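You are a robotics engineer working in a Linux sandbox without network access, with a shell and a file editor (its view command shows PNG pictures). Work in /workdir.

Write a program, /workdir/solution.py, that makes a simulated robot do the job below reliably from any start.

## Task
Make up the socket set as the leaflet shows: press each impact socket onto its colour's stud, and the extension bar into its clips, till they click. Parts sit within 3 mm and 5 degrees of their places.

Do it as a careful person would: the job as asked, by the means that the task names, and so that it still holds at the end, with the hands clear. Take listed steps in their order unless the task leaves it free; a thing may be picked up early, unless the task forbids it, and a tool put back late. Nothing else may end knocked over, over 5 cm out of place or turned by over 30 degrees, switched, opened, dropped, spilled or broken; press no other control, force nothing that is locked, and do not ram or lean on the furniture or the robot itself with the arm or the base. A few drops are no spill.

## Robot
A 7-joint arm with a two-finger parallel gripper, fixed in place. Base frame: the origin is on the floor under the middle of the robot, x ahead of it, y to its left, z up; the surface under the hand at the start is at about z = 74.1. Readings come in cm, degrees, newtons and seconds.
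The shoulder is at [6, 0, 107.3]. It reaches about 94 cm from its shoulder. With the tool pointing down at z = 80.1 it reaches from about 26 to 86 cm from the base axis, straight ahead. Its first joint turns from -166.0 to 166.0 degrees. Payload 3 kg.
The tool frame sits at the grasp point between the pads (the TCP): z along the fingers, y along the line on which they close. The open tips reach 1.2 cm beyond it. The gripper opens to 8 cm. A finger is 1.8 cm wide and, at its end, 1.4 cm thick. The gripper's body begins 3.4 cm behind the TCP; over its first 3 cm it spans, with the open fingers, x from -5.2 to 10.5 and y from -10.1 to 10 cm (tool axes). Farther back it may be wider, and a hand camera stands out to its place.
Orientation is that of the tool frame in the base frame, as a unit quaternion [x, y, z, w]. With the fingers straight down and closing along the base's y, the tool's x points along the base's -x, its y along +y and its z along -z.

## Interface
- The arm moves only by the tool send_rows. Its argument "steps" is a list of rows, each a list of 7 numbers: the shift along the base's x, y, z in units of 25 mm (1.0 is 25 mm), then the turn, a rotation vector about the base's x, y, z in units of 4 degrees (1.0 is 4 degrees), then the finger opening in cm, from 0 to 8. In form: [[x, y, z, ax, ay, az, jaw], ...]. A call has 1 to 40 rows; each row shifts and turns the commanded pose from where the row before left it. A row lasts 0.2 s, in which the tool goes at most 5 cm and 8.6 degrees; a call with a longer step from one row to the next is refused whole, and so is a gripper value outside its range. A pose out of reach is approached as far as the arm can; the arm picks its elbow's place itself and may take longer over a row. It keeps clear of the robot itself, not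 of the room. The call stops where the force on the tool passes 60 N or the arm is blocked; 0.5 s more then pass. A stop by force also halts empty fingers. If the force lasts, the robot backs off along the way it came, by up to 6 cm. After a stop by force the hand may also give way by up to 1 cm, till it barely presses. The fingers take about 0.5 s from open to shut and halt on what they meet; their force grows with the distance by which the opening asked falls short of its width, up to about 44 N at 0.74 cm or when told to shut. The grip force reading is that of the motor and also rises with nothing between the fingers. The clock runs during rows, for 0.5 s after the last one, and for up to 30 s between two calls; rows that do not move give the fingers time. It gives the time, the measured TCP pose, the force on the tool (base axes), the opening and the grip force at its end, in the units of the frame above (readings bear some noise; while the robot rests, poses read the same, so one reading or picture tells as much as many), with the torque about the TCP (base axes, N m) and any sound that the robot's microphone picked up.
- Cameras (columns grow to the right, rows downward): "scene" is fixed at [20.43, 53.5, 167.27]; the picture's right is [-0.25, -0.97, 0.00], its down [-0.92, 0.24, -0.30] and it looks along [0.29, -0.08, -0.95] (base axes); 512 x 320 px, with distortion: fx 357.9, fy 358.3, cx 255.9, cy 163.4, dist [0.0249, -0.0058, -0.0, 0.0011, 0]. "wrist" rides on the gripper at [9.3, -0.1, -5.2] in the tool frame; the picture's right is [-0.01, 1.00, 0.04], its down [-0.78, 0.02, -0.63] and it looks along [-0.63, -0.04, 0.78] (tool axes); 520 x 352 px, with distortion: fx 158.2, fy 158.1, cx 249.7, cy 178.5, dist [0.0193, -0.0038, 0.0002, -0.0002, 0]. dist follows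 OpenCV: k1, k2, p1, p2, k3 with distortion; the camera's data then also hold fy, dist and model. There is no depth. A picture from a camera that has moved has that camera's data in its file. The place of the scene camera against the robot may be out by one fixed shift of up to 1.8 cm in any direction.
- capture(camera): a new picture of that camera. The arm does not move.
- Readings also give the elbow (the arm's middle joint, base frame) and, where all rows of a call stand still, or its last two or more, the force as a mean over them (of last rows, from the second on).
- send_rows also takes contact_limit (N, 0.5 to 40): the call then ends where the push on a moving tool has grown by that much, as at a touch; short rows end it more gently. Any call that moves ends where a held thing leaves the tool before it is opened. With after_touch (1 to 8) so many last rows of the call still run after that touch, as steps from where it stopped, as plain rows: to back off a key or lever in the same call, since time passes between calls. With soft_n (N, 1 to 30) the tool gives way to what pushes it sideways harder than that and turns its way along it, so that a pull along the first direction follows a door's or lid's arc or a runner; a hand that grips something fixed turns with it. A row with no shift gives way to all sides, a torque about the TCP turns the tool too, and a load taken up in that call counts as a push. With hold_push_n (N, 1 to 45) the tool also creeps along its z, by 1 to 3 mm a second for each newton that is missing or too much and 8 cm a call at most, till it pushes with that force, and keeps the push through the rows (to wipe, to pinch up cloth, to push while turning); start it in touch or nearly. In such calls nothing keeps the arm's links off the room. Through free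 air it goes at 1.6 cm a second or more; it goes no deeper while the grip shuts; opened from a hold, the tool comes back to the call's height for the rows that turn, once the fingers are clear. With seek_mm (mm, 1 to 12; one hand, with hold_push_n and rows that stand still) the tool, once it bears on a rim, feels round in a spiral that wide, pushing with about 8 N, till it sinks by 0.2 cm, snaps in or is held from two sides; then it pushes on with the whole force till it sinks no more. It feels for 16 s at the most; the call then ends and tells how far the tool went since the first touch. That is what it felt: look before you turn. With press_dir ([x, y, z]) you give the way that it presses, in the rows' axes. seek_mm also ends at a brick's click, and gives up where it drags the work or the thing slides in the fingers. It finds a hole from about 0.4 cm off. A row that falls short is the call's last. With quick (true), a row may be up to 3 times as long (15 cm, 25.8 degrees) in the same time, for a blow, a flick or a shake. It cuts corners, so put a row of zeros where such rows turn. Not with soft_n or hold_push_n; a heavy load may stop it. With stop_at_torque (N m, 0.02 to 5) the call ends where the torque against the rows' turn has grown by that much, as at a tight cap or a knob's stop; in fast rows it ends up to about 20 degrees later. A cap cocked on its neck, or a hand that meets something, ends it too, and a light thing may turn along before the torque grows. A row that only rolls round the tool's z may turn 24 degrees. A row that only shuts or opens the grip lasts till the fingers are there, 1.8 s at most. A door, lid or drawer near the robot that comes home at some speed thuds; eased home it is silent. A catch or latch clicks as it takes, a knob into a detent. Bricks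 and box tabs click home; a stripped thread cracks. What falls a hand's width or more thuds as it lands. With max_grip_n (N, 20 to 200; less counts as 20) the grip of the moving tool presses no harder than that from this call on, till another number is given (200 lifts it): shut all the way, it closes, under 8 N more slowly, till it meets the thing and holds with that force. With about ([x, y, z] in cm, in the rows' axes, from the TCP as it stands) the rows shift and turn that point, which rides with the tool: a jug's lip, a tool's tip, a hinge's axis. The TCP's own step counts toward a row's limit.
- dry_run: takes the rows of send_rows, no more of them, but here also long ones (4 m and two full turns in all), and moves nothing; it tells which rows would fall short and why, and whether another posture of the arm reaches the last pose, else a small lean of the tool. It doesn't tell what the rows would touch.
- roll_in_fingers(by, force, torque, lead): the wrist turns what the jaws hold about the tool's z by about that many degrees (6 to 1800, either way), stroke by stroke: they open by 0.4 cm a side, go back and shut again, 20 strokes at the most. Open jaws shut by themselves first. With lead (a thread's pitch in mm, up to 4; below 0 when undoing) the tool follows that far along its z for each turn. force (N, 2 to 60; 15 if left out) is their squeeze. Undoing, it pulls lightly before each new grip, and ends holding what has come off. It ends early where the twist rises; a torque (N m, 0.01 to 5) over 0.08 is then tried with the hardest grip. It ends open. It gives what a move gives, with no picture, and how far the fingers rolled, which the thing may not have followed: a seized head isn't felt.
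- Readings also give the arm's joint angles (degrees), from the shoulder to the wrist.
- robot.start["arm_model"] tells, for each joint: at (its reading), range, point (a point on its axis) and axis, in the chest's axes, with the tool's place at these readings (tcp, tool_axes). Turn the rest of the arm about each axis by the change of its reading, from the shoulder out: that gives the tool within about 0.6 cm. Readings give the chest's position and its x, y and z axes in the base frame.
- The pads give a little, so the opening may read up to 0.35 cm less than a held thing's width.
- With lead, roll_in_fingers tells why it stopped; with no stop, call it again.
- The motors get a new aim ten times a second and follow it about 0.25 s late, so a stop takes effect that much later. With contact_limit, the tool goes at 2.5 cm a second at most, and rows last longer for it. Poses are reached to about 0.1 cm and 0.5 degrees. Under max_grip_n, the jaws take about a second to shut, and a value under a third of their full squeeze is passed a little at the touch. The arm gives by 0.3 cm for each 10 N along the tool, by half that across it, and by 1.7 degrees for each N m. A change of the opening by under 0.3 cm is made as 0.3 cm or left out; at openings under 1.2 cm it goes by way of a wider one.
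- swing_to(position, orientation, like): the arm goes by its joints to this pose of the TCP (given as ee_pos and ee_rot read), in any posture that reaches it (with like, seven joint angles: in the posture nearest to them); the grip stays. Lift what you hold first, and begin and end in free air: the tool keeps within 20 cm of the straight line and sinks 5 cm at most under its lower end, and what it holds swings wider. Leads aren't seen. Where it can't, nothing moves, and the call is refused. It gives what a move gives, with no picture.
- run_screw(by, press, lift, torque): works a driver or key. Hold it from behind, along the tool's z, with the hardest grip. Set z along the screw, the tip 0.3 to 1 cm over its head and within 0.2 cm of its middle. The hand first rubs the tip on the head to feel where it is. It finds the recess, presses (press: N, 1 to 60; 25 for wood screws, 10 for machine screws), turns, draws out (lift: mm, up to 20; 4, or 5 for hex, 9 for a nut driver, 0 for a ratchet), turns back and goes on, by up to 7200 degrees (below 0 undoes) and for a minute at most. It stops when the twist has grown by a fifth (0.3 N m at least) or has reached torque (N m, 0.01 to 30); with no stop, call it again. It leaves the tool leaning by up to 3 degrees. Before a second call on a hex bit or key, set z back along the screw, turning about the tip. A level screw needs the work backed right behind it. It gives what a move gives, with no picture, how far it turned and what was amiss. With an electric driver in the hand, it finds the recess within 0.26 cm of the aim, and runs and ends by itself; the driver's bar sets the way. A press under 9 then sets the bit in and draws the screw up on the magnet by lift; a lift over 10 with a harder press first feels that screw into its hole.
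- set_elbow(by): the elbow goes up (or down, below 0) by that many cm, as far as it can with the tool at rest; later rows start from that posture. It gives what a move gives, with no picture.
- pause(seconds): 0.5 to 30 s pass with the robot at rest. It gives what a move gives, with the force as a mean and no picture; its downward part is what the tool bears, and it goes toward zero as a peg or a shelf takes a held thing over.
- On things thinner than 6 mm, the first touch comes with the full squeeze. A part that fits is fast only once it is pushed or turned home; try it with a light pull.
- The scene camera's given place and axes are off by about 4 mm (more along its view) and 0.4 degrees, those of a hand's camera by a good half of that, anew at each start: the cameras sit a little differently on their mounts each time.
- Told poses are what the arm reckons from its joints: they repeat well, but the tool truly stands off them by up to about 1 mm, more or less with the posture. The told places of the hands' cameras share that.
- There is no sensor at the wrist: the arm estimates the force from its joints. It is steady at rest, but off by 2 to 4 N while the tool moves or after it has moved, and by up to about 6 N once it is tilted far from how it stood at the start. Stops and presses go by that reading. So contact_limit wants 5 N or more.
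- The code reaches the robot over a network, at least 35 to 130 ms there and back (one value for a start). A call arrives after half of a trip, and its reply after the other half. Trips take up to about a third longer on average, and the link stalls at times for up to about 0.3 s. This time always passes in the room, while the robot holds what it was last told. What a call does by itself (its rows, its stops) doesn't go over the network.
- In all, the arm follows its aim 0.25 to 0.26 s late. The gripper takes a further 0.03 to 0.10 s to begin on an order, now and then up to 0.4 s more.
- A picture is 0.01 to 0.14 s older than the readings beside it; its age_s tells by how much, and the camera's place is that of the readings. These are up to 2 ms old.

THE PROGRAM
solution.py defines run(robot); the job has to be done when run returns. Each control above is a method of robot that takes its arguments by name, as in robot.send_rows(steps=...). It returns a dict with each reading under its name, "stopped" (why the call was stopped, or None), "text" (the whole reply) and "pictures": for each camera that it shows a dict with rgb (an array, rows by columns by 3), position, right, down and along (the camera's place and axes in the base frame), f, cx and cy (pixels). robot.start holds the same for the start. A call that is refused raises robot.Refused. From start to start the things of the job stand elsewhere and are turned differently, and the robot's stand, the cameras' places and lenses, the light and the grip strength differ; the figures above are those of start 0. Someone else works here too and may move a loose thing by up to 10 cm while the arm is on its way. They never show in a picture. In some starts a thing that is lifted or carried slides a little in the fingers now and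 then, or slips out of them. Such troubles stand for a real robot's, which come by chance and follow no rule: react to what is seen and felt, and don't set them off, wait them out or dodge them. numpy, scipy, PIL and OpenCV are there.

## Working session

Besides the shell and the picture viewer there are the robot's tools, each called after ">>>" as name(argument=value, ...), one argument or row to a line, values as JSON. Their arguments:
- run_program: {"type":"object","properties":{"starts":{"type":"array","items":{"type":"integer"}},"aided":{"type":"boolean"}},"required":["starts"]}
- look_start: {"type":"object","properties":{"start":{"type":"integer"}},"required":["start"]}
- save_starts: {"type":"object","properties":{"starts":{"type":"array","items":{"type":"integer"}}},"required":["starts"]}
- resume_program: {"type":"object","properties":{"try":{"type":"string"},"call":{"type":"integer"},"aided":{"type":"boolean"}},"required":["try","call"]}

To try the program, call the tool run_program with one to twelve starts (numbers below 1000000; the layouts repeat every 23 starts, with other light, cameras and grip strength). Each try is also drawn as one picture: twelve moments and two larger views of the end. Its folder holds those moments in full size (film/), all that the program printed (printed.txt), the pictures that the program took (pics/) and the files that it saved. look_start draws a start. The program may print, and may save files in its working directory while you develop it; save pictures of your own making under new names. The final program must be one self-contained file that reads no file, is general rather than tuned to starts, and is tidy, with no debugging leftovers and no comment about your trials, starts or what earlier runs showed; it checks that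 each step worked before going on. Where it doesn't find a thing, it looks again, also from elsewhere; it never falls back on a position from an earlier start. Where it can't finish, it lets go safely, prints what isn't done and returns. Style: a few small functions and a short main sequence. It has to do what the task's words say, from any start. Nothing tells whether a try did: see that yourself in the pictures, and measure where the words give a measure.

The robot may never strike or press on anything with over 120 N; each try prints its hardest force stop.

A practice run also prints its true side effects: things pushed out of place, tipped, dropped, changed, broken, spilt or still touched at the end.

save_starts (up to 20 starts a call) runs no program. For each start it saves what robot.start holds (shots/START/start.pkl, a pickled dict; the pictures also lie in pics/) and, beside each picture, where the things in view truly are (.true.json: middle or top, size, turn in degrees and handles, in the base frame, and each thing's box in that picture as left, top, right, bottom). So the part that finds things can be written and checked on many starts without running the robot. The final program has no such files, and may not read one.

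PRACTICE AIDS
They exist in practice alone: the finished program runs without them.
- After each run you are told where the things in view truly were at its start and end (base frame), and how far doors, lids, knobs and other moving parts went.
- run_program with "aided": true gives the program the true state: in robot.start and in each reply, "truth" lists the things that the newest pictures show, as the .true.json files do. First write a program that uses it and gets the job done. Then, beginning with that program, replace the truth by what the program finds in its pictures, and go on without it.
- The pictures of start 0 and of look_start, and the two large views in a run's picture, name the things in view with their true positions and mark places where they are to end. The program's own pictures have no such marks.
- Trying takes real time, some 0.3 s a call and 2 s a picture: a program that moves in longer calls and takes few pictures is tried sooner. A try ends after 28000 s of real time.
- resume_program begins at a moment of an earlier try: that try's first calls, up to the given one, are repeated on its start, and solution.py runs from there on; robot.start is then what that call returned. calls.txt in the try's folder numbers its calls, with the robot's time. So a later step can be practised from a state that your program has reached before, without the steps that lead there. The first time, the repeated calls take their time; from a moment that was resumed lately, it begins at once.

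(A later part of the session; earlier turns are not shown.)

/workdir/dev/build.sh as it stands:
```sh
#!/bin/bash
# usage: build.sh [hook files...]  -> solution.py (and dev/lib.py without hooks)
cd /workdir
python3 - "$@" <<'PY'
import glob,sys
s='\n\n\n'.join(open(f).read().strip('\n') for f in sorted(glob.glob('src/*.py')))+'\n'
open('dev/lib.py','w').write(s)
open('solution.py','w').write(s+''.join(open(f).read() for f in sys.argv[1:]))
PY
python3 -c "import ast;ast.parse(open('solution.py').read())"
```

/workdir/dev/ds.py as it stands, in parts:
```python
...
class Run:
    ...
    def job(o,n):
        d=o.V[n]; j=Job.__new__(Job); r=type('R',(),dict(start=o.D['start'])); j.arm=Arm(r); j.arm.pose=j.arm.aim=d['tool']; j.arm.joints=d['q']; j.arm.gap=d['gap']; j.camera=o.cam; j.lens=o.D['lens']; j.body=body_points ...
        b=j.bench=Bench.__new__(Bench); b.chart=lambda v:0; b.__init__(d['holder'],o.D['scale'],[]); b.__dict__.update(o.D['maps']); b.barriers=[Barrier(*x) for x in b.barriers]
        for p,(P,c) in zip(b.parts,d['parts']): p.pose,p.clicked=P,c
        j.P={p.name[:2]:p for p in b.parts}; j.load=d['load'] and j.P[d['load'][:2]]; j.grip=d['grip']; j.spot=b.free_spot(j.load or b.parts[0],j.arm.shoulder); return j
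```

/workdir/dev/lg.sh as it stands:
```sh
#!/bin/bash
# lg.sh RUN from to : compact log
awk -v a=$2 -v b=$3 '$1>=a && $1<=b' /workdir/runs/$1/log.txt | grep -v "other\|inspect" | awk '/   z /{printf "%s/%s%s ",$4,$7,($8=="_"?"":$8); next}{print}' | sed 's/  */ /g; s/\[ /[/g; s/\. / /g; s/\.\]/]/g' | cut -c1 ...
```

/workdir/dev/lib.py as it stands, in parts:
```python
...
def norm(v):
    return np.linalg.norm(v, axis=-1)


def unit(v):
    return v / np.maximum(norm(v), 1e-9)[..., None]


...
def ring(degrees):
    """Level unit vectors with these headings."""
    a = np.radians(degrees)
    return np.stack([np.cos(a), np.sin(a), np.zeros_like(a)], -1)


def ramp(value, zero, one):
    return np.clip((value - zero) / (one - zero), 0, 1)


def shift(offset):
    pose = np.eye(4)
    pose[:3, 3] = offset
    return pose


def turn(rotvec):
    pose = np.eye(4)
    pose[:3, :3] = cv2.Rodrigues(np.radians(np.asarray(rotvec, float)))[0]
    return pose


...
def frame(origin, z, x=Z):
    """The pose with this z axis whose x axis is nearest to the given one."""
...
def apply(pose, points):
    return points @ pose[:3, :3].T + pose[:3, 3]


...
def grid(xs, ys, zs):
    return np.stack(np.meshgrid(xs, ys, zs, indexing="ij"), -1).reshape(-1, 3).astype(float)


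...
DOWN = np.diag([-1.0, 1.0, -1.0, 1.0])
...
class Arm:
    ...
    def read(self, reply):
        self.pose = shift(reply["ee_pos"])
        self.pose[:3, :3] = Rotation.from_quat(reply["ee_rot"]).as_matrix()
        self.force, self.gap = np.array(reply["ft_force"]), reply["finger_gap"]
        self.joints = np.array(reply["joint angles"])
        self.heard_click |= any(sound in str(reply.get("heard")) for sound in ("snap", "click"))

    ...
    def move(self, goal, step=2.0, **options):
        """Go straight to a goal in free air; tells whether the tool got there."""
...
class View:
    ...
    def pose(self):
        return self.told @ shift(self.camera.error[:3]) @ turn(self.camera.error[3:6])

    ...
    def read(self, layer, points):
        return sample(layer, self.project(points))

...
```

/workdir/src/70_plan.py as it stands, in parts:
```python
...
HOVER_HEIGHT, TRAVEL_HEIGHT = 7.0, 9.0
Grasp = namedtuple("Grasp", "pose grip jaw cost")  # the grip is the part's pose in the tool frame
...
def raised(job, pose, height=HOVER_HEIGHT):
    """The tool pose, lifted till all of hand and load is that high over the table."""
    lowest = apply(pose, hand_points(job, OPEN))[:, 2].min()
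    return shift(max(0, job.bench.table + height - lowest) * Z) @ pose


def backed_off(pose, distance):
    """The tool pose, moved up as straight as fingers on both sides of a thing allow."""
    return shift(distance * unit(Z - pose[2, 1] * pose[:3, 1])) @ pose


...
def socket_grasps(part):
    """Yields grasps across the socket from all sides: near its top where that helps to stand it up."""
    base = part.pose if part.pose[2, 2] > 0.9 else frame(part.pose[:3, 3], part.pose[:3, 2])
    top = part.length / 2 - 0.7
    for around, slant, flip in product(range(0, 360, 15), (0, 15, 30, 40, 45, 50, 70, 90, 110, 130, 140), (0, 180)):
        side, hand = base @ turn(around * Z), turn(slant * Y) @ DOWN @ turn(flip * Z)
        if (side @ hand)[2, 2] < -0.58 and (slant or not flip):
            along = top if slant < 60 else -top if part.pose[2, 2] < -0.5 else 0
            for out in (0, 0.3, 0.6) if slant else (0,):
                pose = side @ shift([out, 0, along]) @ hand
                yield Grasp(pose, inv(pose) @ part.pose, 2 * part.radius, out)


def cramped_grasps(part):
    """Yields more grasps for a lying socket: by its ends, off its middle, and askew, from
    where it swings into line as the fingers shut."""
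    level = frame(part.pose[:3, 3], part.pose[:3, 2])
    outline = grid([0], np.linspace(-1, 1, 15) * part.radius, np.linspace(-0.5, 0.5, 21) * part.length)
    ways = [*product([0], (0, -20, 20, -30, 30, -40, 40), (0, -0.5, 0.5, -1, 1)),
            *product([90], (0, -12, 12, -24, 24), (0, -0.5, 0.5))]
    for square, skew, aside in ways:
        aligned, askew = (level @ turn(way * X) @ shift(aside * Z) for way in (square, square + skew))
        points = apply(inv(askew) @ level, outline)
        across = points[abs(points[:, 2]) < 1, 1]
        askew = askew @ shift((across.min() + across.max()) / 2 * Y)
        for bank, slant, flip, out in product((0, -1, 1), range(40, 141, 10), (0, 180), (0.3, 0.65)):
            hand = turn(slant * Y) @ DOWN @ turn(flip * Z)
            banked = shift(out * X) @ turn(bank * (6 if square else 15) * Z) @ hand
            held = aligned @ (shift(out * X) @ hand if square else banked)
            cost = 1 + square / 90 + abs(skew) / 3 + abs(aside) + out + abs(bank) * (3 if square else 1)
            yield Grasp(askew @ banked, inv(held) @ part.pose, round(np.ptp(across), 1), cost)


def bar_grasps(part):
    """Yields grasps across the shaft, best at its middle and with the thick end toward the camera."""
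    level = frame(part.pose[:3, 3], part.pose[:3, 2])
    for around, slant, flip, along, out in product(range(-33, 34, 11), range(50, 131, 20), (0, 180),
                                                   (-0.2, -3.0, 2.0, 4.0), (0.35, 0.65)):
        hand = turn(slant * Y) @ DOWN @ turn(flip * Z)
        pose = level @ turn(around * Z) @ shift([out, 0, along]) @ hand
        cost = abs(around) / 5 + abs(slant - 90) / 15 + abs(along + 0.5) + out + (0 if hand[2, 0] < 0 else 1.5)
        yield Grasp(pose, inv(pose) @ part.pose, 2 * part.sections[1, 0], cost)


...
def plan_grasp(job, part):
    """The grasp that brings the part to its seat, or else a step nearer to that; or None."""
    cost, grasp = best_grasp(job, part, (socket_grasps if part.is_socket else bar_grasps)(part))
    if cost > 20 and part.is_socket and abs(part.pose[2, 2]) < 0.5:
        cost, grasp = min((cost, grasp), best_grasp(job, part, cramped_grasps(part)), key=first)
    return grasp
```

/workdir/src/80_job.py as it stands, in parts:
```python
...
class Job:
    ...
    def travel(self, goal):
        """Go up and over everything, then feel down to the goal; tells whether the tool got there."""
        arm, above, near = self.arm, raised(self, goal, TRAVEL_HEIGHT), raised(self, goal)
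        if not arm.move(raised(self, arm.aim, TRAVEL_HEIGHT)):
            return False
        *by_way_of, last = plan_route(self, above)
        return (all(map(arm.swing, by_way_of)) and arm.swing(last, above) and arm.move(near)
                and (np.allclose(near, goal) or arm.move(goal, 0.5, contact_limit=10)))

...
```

>>> run_program(
  starts=[28,0],
  aided=true,
)

```text
start 28: the program ran to its end; ended at 246 s after 174 calls; force stops 0; side effects: none; picture: runs/027_start28/film.png
truly, at the start (base frame, cm): socket holder middle [54.0, 16.5, 75.6], turned -4.0 degrees; fifteen-millimetre impact socket middle [47.4, -3.3, 75.0], turned 20.0 degrees; seventeen-millimetre impact socket middle [81.3, 25.8, 75.0], turned 7.0 degrees; nineteen-millimetre impact socket middle [77.0, 0.4, 76.1], turned -175.0 degrees; twenty-one-millimetre impact socket middle [65.7, 44.9, 76.2], turned -65.0 degrees; twenty-two-millimetre impact socket middle [66.8, 51.9, 75.7], turned -93.0 degrees; twenty-four-millimetre impact socket middle [93.8, -11.3, 75.8], turned -1.0 degrees; twenty-seven-millimetre impact socket middle [79.6, 50.5, 76.3], turned -67.0 degrees; thirty-millimetre impact socket middle [61.8, -24.6, 75.8], turned -132.0 degrees; long extension bar middle [59.9, -4.4, 76.3], turned -100.0 degrees; socket set parts board middle [68.7, -6.0, 74.9], turned -100.0 degrees
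truly, at the end (base frame, cm): socket holder middle [54.0, 16.5, 75.6], turned -4.0 degrees; fifteen-millimetre impact socket middle [47.4, -3.3, 75.0], turned 20.0 degrees; seventeen-millimetre impact socket middle [81.3, 25.8, 75.0], turned 7.0 degrees; nineteen-millimetre impact socket middle [77.0, 0.4, 76.1], turned -175.0 degrees; twenty-one-millimetre impact socket middle [65.7, 44.9, 76.2], turned -65.0 degrees; twenty-two-millimetre impact socket middle [66.8, 51.9, 75.7], turned -93.0 degrees; twenty-four-millimetre impact socket middle [94.6, -16.0, 75.5], turned 8.0 degrees; twenty-seven-millimetre impact socket middle [79.6, 50.5, 76.3], turned -67.0 degrees; thirty-millimetre impact socket middle [61.8, -24.6, 75.8], turned -132.0 degrees; long extension bar middle [59.9, -4.4, 76.3], turned -100.0 degrees; socket set parts board middle [68.7, -6.0, 74.9], turned -100.0 degrees
Stopped: the 24 mm socket would not go home. Not fitted: 24 mm socket, 22 mm socket, 30 mm socket, 27 mm socket, 17 mm socket, 15 mm socket, 21 mm socket, 19 mm socket, extension bar.
['7:posture', '60:STOP stopped in row 4: the held thing left the tool; the commande', '62:lost', '79:nograsp 24', '79:nopick 24', '88:nograsp 24', '88:nopick 24', '97:nograsp 24', '97:nopick 24', '106:nograsp 24', '106:nopick 24', '115:nograsp 24', '115:nopick 24', '124:nograsp 24']

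start 0: the program ran to its end; ended at 935 s after 666 calls; force stops 0; side effects: none; picture: runs/027_start0/film.png
truly, at the start (base frame, cm): socket holder middle [48.8, 53.4, 75.8], turned -42.0 degrees; fifteen-millimetre impact socket middle [58.8, 63.2, 75.3], turned 29.0 degrees; seventeen-millimetre impact socket middle [43.9, 41.1, 75.3], turned 141.0 degrees; nineteen-millimetre impact socket middle [46.0, 35.3, 75.4], turned 178.0 degrees; twenty-one-millimetre impact socket middle [36.6, 70.9, 76.4], turned -170.0 degrees; twenty-two-millimetre impact socket middle [25.8, 56.4, 76.8], turned 48.0 degrees; twenty-four-millimetre impact socket middle [63.2, 28.7, 76.9], turned 54.0 degrees; twenty-seven-millimetre impact socket middle [36.5, 40.1, 76.0], turned -20.0 degrees; thirty-millimetre impact socket middle [72.2, 34.8, 76.9], turned 0.0 degrees; long extension bar middle [55.2, 23.9, 76.5], turned -41.0 degrees; socket set parts board middle [60.4, 29.9, 75.2], turned -41.0 degrees
truly, at the end (base frame, cm): socket holder middle [48.8, 53.5, 75.8], turned -42.0 degrees; fifteen-millimetre impact socket middle [42.4, 58.8, 77.3], turned -132.0 degrees; seventeen-millimetre impact socket middle [46.5, 55.0, 77.3], turned -41.0 degrees; nineteen-millimetre impact socket middle [50.6, 51.3, 77.3], turned -133.0 degrees; twenty-one-millimetre impact socket middle [54.7, 47.6, 77.3], turned -42.0 degrees; twenty-two-millimetre impact socket middle [46.1, 62.9, 77.3], turned 48.0 degrees; twenty-four-millimetre impact socket middle [50.2, 59.1, 77.4], turned 47.0 degrees; twenty-seven-millimetre impact socket middle [54.3, 55.4, 77.4], turned -44.0 degrees; thirty-millimetre impact socket middle [58.4, 51.7, 77.4], turned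 48.0 degrees; long extension bar middle [45.1, 49.4, 77.0], turned -43.0 degrees; socket set parts board middle [60.4, 29.9, 75.2], turned -41.0 degrees; socket set parts board middle [28.9, 64.9, 74.5], turned -35.0 degrees
All eight sockets and the extension bar have clicked home.
['414:press_home 15 False', '414:lost', '590:wiggle', '610:press_home 19 False', '662:press_home ex False', '662:lost']
```

```bash
cd /workdir; dev/lg.sh 027_start28 44 80 200 | grep -v "time_s"; echo; dev/lg.sh 027_start0 380 414 430 | grep -v "look\|holder"; dev/lg.sh 027_start0 628 662 430 | grep -v "look\|holder\|hand"
```

```text
83.82/0 45 58 look [-8 85 84 0 -20 91] [-8 68 1 51 -1 41 -90] gap 8.00
 45 58 id 24 1 0.77 [93.8 -11.3 75.7] ax[0.01 0 1 ] err[-0 0.03 -0.1 ] tilt 0
 49 63 look [-10 84 87 2 -40 -43] [-9 56 -0 78 11 6 33] gap 8.00
 49 63 id 24 2 0.63 [93.8 -11.3 75.7] ax[0.01 -0 1 ] err[0.01 0.02 -0.08] tilt 0
 49 63 grasp 24 5.08 jaw 5.30 [-7.5 88 77.2 18.2 -46.2 -158.6] grip [-0.72 -0 1.39] [0.77 -0 -0.64] spot [41.6 38.8 73.59] 0.19
81.64/-0 56 72 look [-7 88 82 19 -46 -158] [-8 73 4 52 60 16 104] gap 5.30
 56 72 pre 0.96 [-0.06 -0 0.06] [93.8 -11.3 75.7] ax[0.01 -0 1 ] err[0.01 0.02 -0.08] tilt 0
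 59 81 picked gap 3.70 of 3.70
 60 83 !! STOP stopped in row 4: the held thing left the tool; the commande
 61 83 look [-7 88 86 18 -46 -159] [-7 66 2 58 59 16 107] gap 0.00
 62 84 !! lost
83.52/2 71 99 look [-8 85 84 0 -20 45] [-9 66 2 55 -2 39 -44] gap 7.95
 71 99 id 24 1 0.61 [94.6 -16 75.4] ax[0.16 -0.99 -0.02] err[-0.02 0.02 -0.08] tilt 90
 79 112 look [-10 85 89 0 -20 -90] [-10 63 -1 53 1 44 90] gap 7.95
 79 112 id 24 2 0.45 [94.5 -16.1 75.5] ax[0.12 -0.99 0 ] err[-0.06 -0.05 -0.02] tilt 90
 79 112 !! nograsp 24
 79 112 !! nopick 24

383 561 hand 0.85 [-0.03 -0.01 -0.02] ang 0.81 roll 0.23 [42.4 58.7 82.9] ax[0.01 -0 1 ] err[0.04 0.03 -0.02] tilt 0
79.68/-0 79.48/-0 79.35/3 79.30/5 79.19/7 78.95/4 78.93/6 78.91/10 78.88/12 78.83/13 78.80/15 78.78/17 81.86/-2 81.52/-1 81.19/1 80.90/-0 80.75/3 80.75/9 80.75/15 80.71/17 80.31/15snap 414 591 !! press_home 15 False
414 591 pressed [58.23 69.08 78.39 -0.81 -0.02 -10.87]
414 591 !! lost
414 591 FITTED 15 mm socket 10.78
78.82/-3 78.60/-3 78.42/-2 78.23/-2 77.99/-3 77.79/-3 77.55/-3 77.43/-0 77.42/2 77.41/7 77.40/10 80.18/0 79.85/-0 79.61/-1 79.29/-2 79.02/-1 78.93/4 78.93/8 78.94/13 78.93/20 78.93/29snap 662 930 !! press_home ex False
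662 930 pressed [51.8 62.92 77.39 0.27 -1.55 -94.41]
662 930 !! lost
662 930 FITTED extension bar 3.27
```

```bash
cd /workdir; cat > dev/t18.py <<'E'
from ds import *
from multiprocessing import Pool
R=Run('027_start28'); j=R.job(79)
for p in j.bench.parts: p.pose=None
def one(a):
    name,d=a; p=j.P[name]; s='%s %.1f'%a; c=(j.arm.shoulder+d*ring(np.array(-10)))*(X+Y); t0=time.time()
    for yaw in (0,20,35,50,65,90,130,160,180,'up','down'):
        p.pose=frame(c+(j.bench.table+p.radius)*Z,ring(np.array(yaw-10))) if not isinstance(yaw,str) else frame(c+(j.bench.table+p.length/2)*Z,Z if yaw=='up' else -Z,X)
        g=plan_grasp(j,p); s+=' %5s'%('-' if g is None else '%.0f'%g.cost)
    return s+' %.0fs'%(time.time()-t0)
for s in Pool(2).imap(one,product(('24','15'),(87,88.5,89.3,90,90.6))): print(s)
E
cd dev; python3 t18.py; cd ..
python3 - <<'E'
s=open('src/70_plan.py').read()
a=s.index('def cramped_grasps'); b=s.index('def bar_grasps')
s=s[:a]+'''def awkward_grasps(part):
    """Yields more grasps for a lying socket: by its ends, off its middle, and askew, from
    where it swings into line as the fingers shut."""
    level = frame(part.pose[:3, 3], part.pose[:3, 2])
    outline = grid([0], np.linspace(-1, 1, 15) * part.radius, np.linspace(-0.5, 0.5, 21) * part.length)
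    hands = [turn(slant * Y) @ DOWN @ turn(flip * Z) for slant in range(40, 141, 10) for flip in (0, 180)]
    by_sides = product([0], (0, -20, 20, -30, 30, -40, 40), np.linspace(-1.5, 1.5, 7), (0, -15, 15))
    by_ends = product([90], (0, -12, 12, -24, 24), np.linspace(-0.8, 0.8, 5) * part.radius, (0, -6, 6))
    for (square, skew, aside, bank), out in product([*by_sides, *by_ends], (0.3, 0.65)):
        aligned, askew = (level @ turn(way * X) @ shift([out, 0, aside]) for way in (square, square + skew))
        points = apply(inv(askew) @ level, outline)
        across = points[abs(points[:, 2]) < 1.3, 1]
        askew = askew @ shift((across.min() + across.max()) / 2 * Y) @ turn(bank * Z)
        held = inv(aligned if square else aligned @ turn(bank * Z)) @ part.pose
        cost = 1 + abs(skew) / 3 + 2 * aside ** 2 + out + (1 + abs(bank) / 2 if square else abs(bank) / 15)
        yield from (Grasp(askew @ hand, hand.T @ held, round(np.ptp(across), 1), cost) for hand in hands)


'''+s[b:]
s=s.replace("cramped_grasps(part)","awkward_grasps(part)")
s=s.replace("for out in (0, 0.3, 0.6) if slant else (0,):","for out in (0, 0.3, 0.6, 0.9) if slant else (0,):").replace("2 * part.radius, out)","2 * part.radius, out + 8 * (out > 0.7))")
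s=s.replace('''def backed_off(''','''def departure(job, pose):
    """The tool pose, lifted for travelling; a stretched arm draws in as it rises."""
    above, out = raised(job, pose, TRAVEL_HEIGHT), (pose[:3, 3] - job.arm.shoulder) * (X + Y)
    return shift(-(above - pose)[2, 3] * ramp(norm(out), 82, 86) * unit(out)) @ above


def backed_off(''')
open('src/70_plan.py','w').write(s)
s=open('src/80_job.py').read()
s=s.replace("arm.move(raised(self, arm.aim, TRAVEL_HEIGHT))","arm.move(departure(self, arm.aim))")
open('src/80_job.py','w').write(s)
E
dev/build.sh dev/log.py; cd dev; echo; python3 t18.py
```

```text
24 87.0     2     5     6    11     7     4     7     4     2     1     5 8s
24 88.5     5     7     8    14    13     6    19    12     2     3    10 6s
24 89.3     7     9    15    20    17     9    23    12     3     4    12 5s
24 90.0    10    17    25     -     -     -     -    17     5     -     - 3s
24 90.6     -     -     -     -     -     -     -     -     -     -     - 3s
15 87.0     2     7     7    14     9     4    18     5     2     1    28 7s
15 88.5     5    10    16    18    14     7    21    13     3     3    29 6s
15 89.3     9    15    18     -    20    12    25    15     5     6    33 4s
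15 90.0     -     -     -     -     -     -     -     -     7     -     - 3s
15 90.6     -     -     -     -     -     -     -     -     -     -     - 3s

24 87.0     2     6     6    12     7     4     8     4     2     1     5 9s
24 88.5     6     8     9    15    13     6    20    12     2     3    10 7s
24 89.3     8    10    16    19    16     9    23    13     3     4    12 5s
24 90.0    11    18    22    26    20    12    28    15     5    14    15 3s
24 90.6     -     -     -     -     -     -     -     -     -     -     - 2s
15 87.0     2     8     8    14     9     4    10     5     2     1    28 8s
15 88.5     6    11    16    18    13     7    21    14     3     3    29 6s
15 89.3     9    15    19    21    17    10    24    16     4     6    33 4s
15 90.0    13    20    23     -     -     -     -    20     8    15     - 3s
15 90.6     -     -     -     -     -     -     -     -     -     -     - 2s
```

```bash
cd /workdir && ls && wc -l src/*.py && cat dev/build.sh dev/ev.sh dev/lg.sh
```

```text
dev
pics
runs
shots
solution.py
src
start0
v
   16 src/00_head.py
   86 src/10_geometry.py
   79 src/20_kit.py
  147 src/30_arm.py
  115 src/40_view.py
  108 src/50_edges.py
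  102 src/52_holder.py
  207 src/54_parts.py
  169 src/60_bench.py
  224 src/70_plan.py
  151 src/80_job.py
  210 src/85_handle.py
   15 src/90_main.py
 1629 total
#!/bin/bash
# usage: build.sh [hook files...]  -> solution.py (and dev/lib.py without hooks)
cd /workdir
python3 - "$@" <<'PY'
import glob,sys
s='\n\n\n'.join(open(f).read().strip('\n') for f in sorted(glob.glob('src/*.py')))+'\n'
open('dev/lib.py','w').write(s)
open('solution.py','w').write(s+''.join(open(f).read() for f in sys.argv[1:]))
PY
python3 -c "import ast;ast.parse(open('solution.py').read())"
#!/bin/bash
# ev.sh NNN : events of all runs of a batch
for d in /workdir/runs/$1_start*; do echo -n "${d##*_start}: "; grep '!!' $d/log.txt | awk '{$2="";$3="";printf "%s;",substr($0,1,50)}' | sed 's/  */ /g'; grep -h "final tilts" $d/log.txt | cut -c22-; done
#!/bin/bash
# lg.sh RUN from to : compact log
awk -v a=$2 -v b=$3 '$1>=a && $1<=b' /workdir/runs/$1/log.txt | grep -v "other\|inspect" | awk '/   z /{printf "%s/%s%s ",$4,$7,($8=="_"?"":$8); next}{print}' | sed 's/  */ /g; s/\[ /[/g; s/\. / /g; s/\.\]/]/g' | cut -c1-${4:-300}
```

```bash
cd /workdir && cat src/00_head.py src/10_geometry.py src/20_kit.py src/30_arm.py
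```

```text
"""Make up the socket set: each socket onto its colour's stud, then the bar into its clips."""
from collections import Counter, namedtuple
from contextlib import suppress
from copy import copy
from itertools import product
from operator import itemgetter

import cv2
import numpy as np
from numpy.linalg import inv
from scipy import ndimage
from scipy.spatial.transform import Rotation


class CannotFinish(Exception):
    """The job cannot go on; the message says why."""
# ---------------------------------------------------------------- geometry
# Poses are 4 x 4 matrices; lengths are in cm and angles in degrees.

X, Y, Z = np.eye(3)
first = itemgetter(0)


def norm(v):
    return np.linalg.norm(v, axis=-1)


def unit(v):
    return v / np.maximum(norm(v), 1e-9)[..., None]


def dot(a, b):
    return np.sum(a * b, -1)


def angle(a, b):
    return np.degrees(np.arccos(np.clip(dot(unit(a), unit(b)), -1, 1)))


def angle_round(axis, start, end):
    return np.degrees(np.arctan2(dot(np.cross(start, end), axis), dot(start, end)))


def heading(v):
    return np.degrees(np.arctan2(v[..., 1], v[..., 0]))


def wrap(degrees, period=360):
    return (degrees + period / 2) % period - period / 2


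def ring(degrees):
    """Level unit vectors with these headings."""
    a = np.radians(degrees)
    return np.stack([np.cos(a), np.sin(a), np.zeros_like(a)], -1)


def ramp(value, zero, one):
    return np.clip((value - zero) / (one - zero), 0, 1)


def shift(offset):
    pose = np.eye(4)
    pose[:3, 3] = offset
    return pose


def turn(rotvec):
    pose = np.eye(4)
    pose[:3, :3] = cv2.Rodrigues(np.radians(np.asarray(rotvec, float)))[0]
    return pose


def turn_of(pose):
    return Rotation.from_matrix(pose[..., :3, :3]).as_rotvec(degrees=True)


def lean(start, end):
    """The shortest turn that takes one direction to another."""
    return turn(unit(np.cross(start, end)) * angle(start, end))


def frame(origin, z, x=Z):
    """The pose with this z axis whose x axis is nearest to the given one."""
    z = unit(z)
    y = np.cross(z, x)
    y = unit(y if norm(y) > 1e-6 else np.cross(z, X))
    pose = shift(origin)
    pose[:3, :3] = np.column_stack([np.cross(y, z), y, z])
    return pose


def apply(pose, points):
    return points @ pose[:3, :3].T + pose[:3, 3]


def apply_each(poses, points):
    return points @ poses[:, :3, :3].transpose(0, 2, 1) + poses[:, None, :3, 3]


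def grid(xs, ys, zs):
    return np.stack(np.meshgrid(xs, ys, zs, indexing="ij"), -1).reshape(-1, 3).astype(float)
# ---------------------------------------------------------------- the kit
# Nominal measures; the kit's actual scale is measured on the holder. The holder's frame
# lies in the middle of its top, x along the rows, y toward the row of large sockets.

Colour = namedtuple("Colour", "hue spread saturation")
WHITE = Colour(0, 180, 0)
SOCKETS = {  # by size in mm, in the leaflet's order: radius, length, stud's x and y, colour
    24: (1.72, 4.0, -2.9, 5.4, Colour(88, 32, 0.42)),  # green
    22: (1.58, 3.8, -8.7, 5.4, Colour(1, 11, 0.8)),  # orange
    30: (2.12, 4.0, 8.7, 5.4, Colour(-47, 20, 0.27)),  # pink
    27: (1.92, 4.0, 2.9, 5.4, Colour(-93, 28, 0.27)),  # purple
    17: (1.25, 3.8, -2.9, -0.4, Colour(27, 12, 0.8)),  # yellow
    15: (1.22, 3.8, -8.7, -0.4, WHITE),
    21: (1.51, 3.8, 8.7, -0.4, Colour(183, 25, 0.4)),  # blue
    19: (1.38, 3.8, 2.9, -0.4, Colour(-25, 15, 0.65)),  # red
}
TABLE_COLOUR = Colour(110, 55, 0.08)
BOARD_COLOUR = Colour(9, 15, 0.22)
DISC_MARGIN = 0.33  # a stud's coloured disc is this much wider than its socket
PLATE = np.array([23.7, 16.8, 1.45])
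STUD_HEIGHT = 1.3
SQUARE = 0.65  # half the width of a stud, and of a square hole
BOARD_HEIGHT = 0.92
BAND = np.array([1.94, 3.18])  # the edges of a socket's coloured band, from the end with the square hole
BAR_SECTIONS = [(1.2, -7.0, -4.6), (0.8, -4.6, 5.7), (0.66, 5.7, 7.0)]  # radius, from, to
BAR_SEAT = np.array([0, -5.8, 1.6])
HOLDER_BOXES = ([((0, 0, -PLATE[2] / 2), PLATE / 2)]  # middles and half sizes
                + [((x, -5.8, 1.1), (0.6, 1.3, 1.1)) for x in (-2.5, 2.5)]
                + [((x, y, 0), (SQUARE, SQUARE, STUD_HEIGHT)) for _, _, x, y, _ in SOCKETS.values()])


def solid_gap(*gaps):
    """Signed distance from a solid, given the distances from its crossed slabs."""
    outside = np.sqrt(sum(np.maximum(gap, 0) ** 2 for gap in gaps))
    return outside + np.minimum(np.maximum.reduce(gaps), 0)


class Part:
    """A socket or the bar. Its frame lies in its middle: z points away from the end with
    the square hole, x at one of that hole's flats."""

    def __init__(self, name, sections, ends, seat, colour=None, band=None):
        self.name, self.sections, self.seat, self.colour, self.band = name, sections, seat, colour, band
        self.ends = ends  # the polygon on each end: number of flats, and half the width across them
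        self.is_socket = colour is not None
        self.radius, self.length = sections[:, 0].max(), 2 * sections[-1, 2]
        self.pose = None  # where it is thought to lie
        self.leads = []  # other poses at which it seemed to show, the likeliest first
        self.failed_grasps = []
        self.clicked = False

    def gap(self, pose, points):
        local = apply(inv(pose), points)
        out, z = norm(local[..., :2]), local[..., 2]
        return np.minimum.reduce([solid_gap(out - radius, np.maximum(low - z, z - high))
                                  for radius, low, high in self.sections])

    def hull(self):
        return np.vstack([radius * ring(np.arange(0, 360, 30)) + z * Z
                          for radius, low, high in self.sections for z in np.linspace(low, high, 4)])

    def width(self, grip):
        """How far apart the fingers stand when it has this pose between them."""
        return self.length if abs(grip[1, 2]) > 0.7 else 2 * np.median(self.sections[:, 0])

    def rest_height(self, axis):
        """How high its middle is over its lowest point."""
        return max(radius * norm(axis[:2]) - min(low * axis[2], high * axis[2])
                   for radius, low, high in self.sections)


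def make_parts(scale):
    square = (4, scale * SQUARE)
    sockets = [Part(f"{size} mm socket", scale * np.array([(radius, -length / 2, length / 2)]),
                    (square, (6, scale * size / 20)), shift(scale * np.array([x, y, length / 2])),
                    colour, scale * (BAND - length / 2))
               for size, (radius, length, x, y, colour) in SOCKETS.items()]
    bar = Part("extension bar", scale * np.array(BAR_SECTIONS), (square, square), frame(scale * BAR_SEAT, X))
    return sockets + [bar]
# ---------------------------------------------------------------- the arm

DOWN = np.diag([-1.0, 1.0, -1.0, 1.0])
OPEN = 8.0
LONGEST_SWING = np.array([55, 55, 55, 55, 55, 55, 130])  # for each joint, in one call
Posture = namedtuple("Posture", "joints elbow wrist hinge slack")


def finger_points(jaw, side):
    """Points on one finger, in the tool frame."""
    return np.vstack([grid([-half, 0, half], side * (jaw / 2 + np.array([0, thick])), [z])
                      for z, half, thick in ((1.2, 0.87, 1.4), (0.3, 0.88, 1.65), (-0.6, 0.9, 1.95),
                                             (-1.6, 1.0, 2.3), (-2.7, 1.05, 2.65))])


def body_points(lens):
    """Points on the gripper's body, its camera and the last link, in the tool frame."""
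    across = np.linspace(-1, 1, 13)
    return np.vstack([grid([-1.9, 0, 1.9], 9.2 * across, [-3.4]),
                      grid([-2.3, 2.3], 10.1 * across, [-4.4]),
                      grid([-2.8, 2.8], 10.4 * across[::2], [-7.0, -9.8]),
                      grid([0], [-10.2, 10.2], [-4.4, -7.0]),
                      grid([-5.25, -3.7], [-2.1, 0, 2.1], [-4.65, -8.6]),
                      apply(turn(45 * Z), grid([-9.0], [-2.2, 2.2], [-11.0, -15.0])),
                      grid([4.0, 6.5], [-1.5, 1.5], [-6.0]),
                      lens + grid([-1.2, 0.45], [-1.8, 0, 1.8], [-0.05]),
                      lens + grid([1.5], [-1.8, 0, 1.8], [-1.8, -4.0])]
                     + [5 * ring(np.arange(0, 360, 30)) - z * Z for z in (12, 16, 20, 25)])


class Arm:
    """Moves the tool, and knows what the arm can reach."""

    def __init__(self, robot):
        self.robot = robot
        model = robot.start["arm_model"]
        self.points, tcp = (np.add(model[name], robot.start["chest position"]) for name in ("point", "tcp"))
        self.axes, self.ranges = np.array(model["axis"]), np.array(model["range"])
        self.shoulder = self.points[0]
        upper, fore, hand = np.diff([self.shoulder, self.points[3], self.points[4], tcp], axis=0)
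        self.upper, self.upper_skew = norm(upper), angle(upper, self.axes[2])
        self.fore, self.fore_skew = norm(fore), np.radians(angle(fore, self.axes[4]))
        self.hand_length, self.crank = hand @ self.axes[6], norm(np.cross(hand, self.axes[6]))
        self.jaw, self.heard_click = OPEN, False
        self.read(robot.start)
        self.home, self.home_joints, self.aim = self.pose, self.joints, self.pose

    def read(self, reply):
        self.pose = shift(reply["ee_pos"])
        self.pose[:3, :3] = Rotation.from_quat(reply["ee_rot"]).as_matrix()
        self.force, self.gap = np.array(reply["ft_force"]), reply["finger_gap"]
        self.joints = np.array(reply["joint angles"])
        self.heard_click |= any(sound in str(reply.get("heard")) for sound in ("snap", "click"))

    def bearing(self, point):
        return heading(point - self.shoulder)

    def polar_pose(self, bearing, distance, height, inward=0, spin=0):
        """A tool pose that points down, or leans in toward the base."""
        return (shift(self.shoulder * (X + Y)) @ turn(bearing * Z) @ shift([distance, 0, height])
                @ turn(inward * Y) @ turn(spin * Z) @ DOWN)

    def tool_poses(self, joints):
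        """The tool's pose for each of these sets of joint angles."""
        poses = np.tile(self.home, (len(joints), 1, 1))
        for point, axis, changes in reversed(list(zip(self.points, self.axes, (joints - self.home_joints).T))):
            turns = np.array([turn(change * axis) for change in changes])
            poses = shift(point) @ turns @ shift(-point) @ poses
        return poses

    def posture(self, poses):
        """The arm's posture, elbow up, for each of these tool poses. The slack is the reach
        that is left; it is negative where there is no such posture."""
        z = poses[..., :3, 2]
        wrist = top = poses[..., :3, 3] - self.hand_length * z - self.shoulder
        for pace in (1, 1, 0.7, 0.5, 0.5, 0.4, 0.4):
            out, span = unit(wrist * (X + Y)), np.clip(norm(wrist), 10, self.upper + self.fore - 1e-6)
            bend = np.arccos((span ** 2 + self.fore ** 2 - self.upper ** 2) / (2 * span * self.fore))
            slope = (np.arcsin(unit(wrist)[..., 2]) - bend)[..., None]
            forearm = out * np.cos(slope - self.fore_skew) + Z * np.sin(slope - self.fore_skew)
            left, hinge = np.cross(Z, out), np.cross(forearm, z)
            crank = unit(np.cross(z, hinge * np.sign(dot(hinge, left))[..., None] + 0.03 * left))
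            miss = top - self.crank * crank - wrist
            wrist, hinge = wrist + pace * miss, np.cross(crank, z)
        elbow = wrist - self.fore * (out * np.cos(slope) + Z * np.sin(slope))
        lift = angle_round(left, Z, elbow) - self.upper_skew
        joints = np.stack([heading(wrist), lift, 0 * lift, angle_round(left, Z, forearm) - lift,
                           angle_round(forearm, left, hinge), angle_round(hinge, forearm, z),
                           angle_round(z, hinge, poses[..., :3, 1])], -1)
        middle = self.ranges.mean(1)
        slack = np.where(norm(miss) < 0.7, self.upper + self.fore - norm(wrist), -1)
        return Posture(middle + wrap(joints - middle), elbow + self.shoulder, wrist + self.shoulder, hinge, slack)

    def strain(self, poses):
        """A cost that grows toward the limits of the arm and is infinite beyond them."""
        joints, *_, slack = self.posture(poses)
        spare = np.minimum(joints - self.ranges[:, 0], self.ranges[:, 1] - joints).min(-1)
        cost = (4 * ramp(slack, 2.5, 0) ** 2 + 4 * ramp(slack, 38, 48)
                + 3 * ramp(spare, 25, 5) ** 2 + 4 * ramp(abs(joints[..., 4]), 55, 90))
        return np.where((slack < 0.05) | (slack > 48) | (spare < 5), np.inf, cost)

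    def swing(self, joints, goal=None):
        """Turn all joints evenly to these angles, which bring the tool near the goal; tells whether it got there."""
        legs = int(np.max(abs(joints - self.joints) / LONGEST_SWING)) + 1
        stops = np.linspace(self.joints, joints, legs + 1)[1:]
        poses = self.tool_poses(stops)
        poses[-1] = poses[-1] if goal is None else goal
        for stop, pose in zip(stops, poses):
            try:
                reply = self.robot.swing_to(position=pose[:3, 3].tolist(), like=stop.tolist(),
                                            orientation=Rotation.from_matrix(pose[:3, :3]).as_quat().tolist())
                arrived = self.settle(reply, pose)
            except self.robot.Refused:
                arrived = self.move(pose)
            if not arrived:
                return False
        return True

    def settle(self, reply, aim):
        """Take in the reply to a move; tells whether the tool went the whole way."""
        self.read(reply)
        arrived = not reply["stopped"] and "out of reach" not in reply["text"]
        self.aim = aim if arrived else self.pose
        return arrived

    def follow(self, poses, **options):
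        """Send one row for each pose; tells whether the tool went the whole way."""
        for chunk in (poses[start:start + 40] for start in range(0, len(poses), 40)):
            rows = [np.r_[(b - a)[:3, 3] / 2.5, turn_of(b @ inv(a)) / 4, self.jaw].tolist()
                    for a, b in zip([self.aim] + chunk, chunk)]
            if not self.settle(self.robot.send_rows(steps=rows, **options), chunk[-1]):
                return False
        return True

    def move(self, goal, step=2.0, **options):
        """Go straight to a goal in free air; tells whether the tool got there."""
        way, swivel = (goal - self.aim)[:3, 3], turn_of(inv(self.aim) @ goal)
        shares = np.linspace(0, 1, int(max(norm(way) / step, norm(swivel) / 6)) + 2)[1:]
        if not self.follow([shift(share * way) @ self.aim @ turn(share * swivel) for share in shares], **options):
            return False
        error = inv(self.aim) @ self.pose  # rows are relative, so the reckoned aim must not drift off the tool
        self.aim = self.aim @ shift(0.4 * error[:3, 3]) @ turn(0.4 * turn_of(error))
        return True

    def set_jaw(self, opening):
        self.jaw = float(min(opening, OPEN))
        self.follow([self.aim] * 2)
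```

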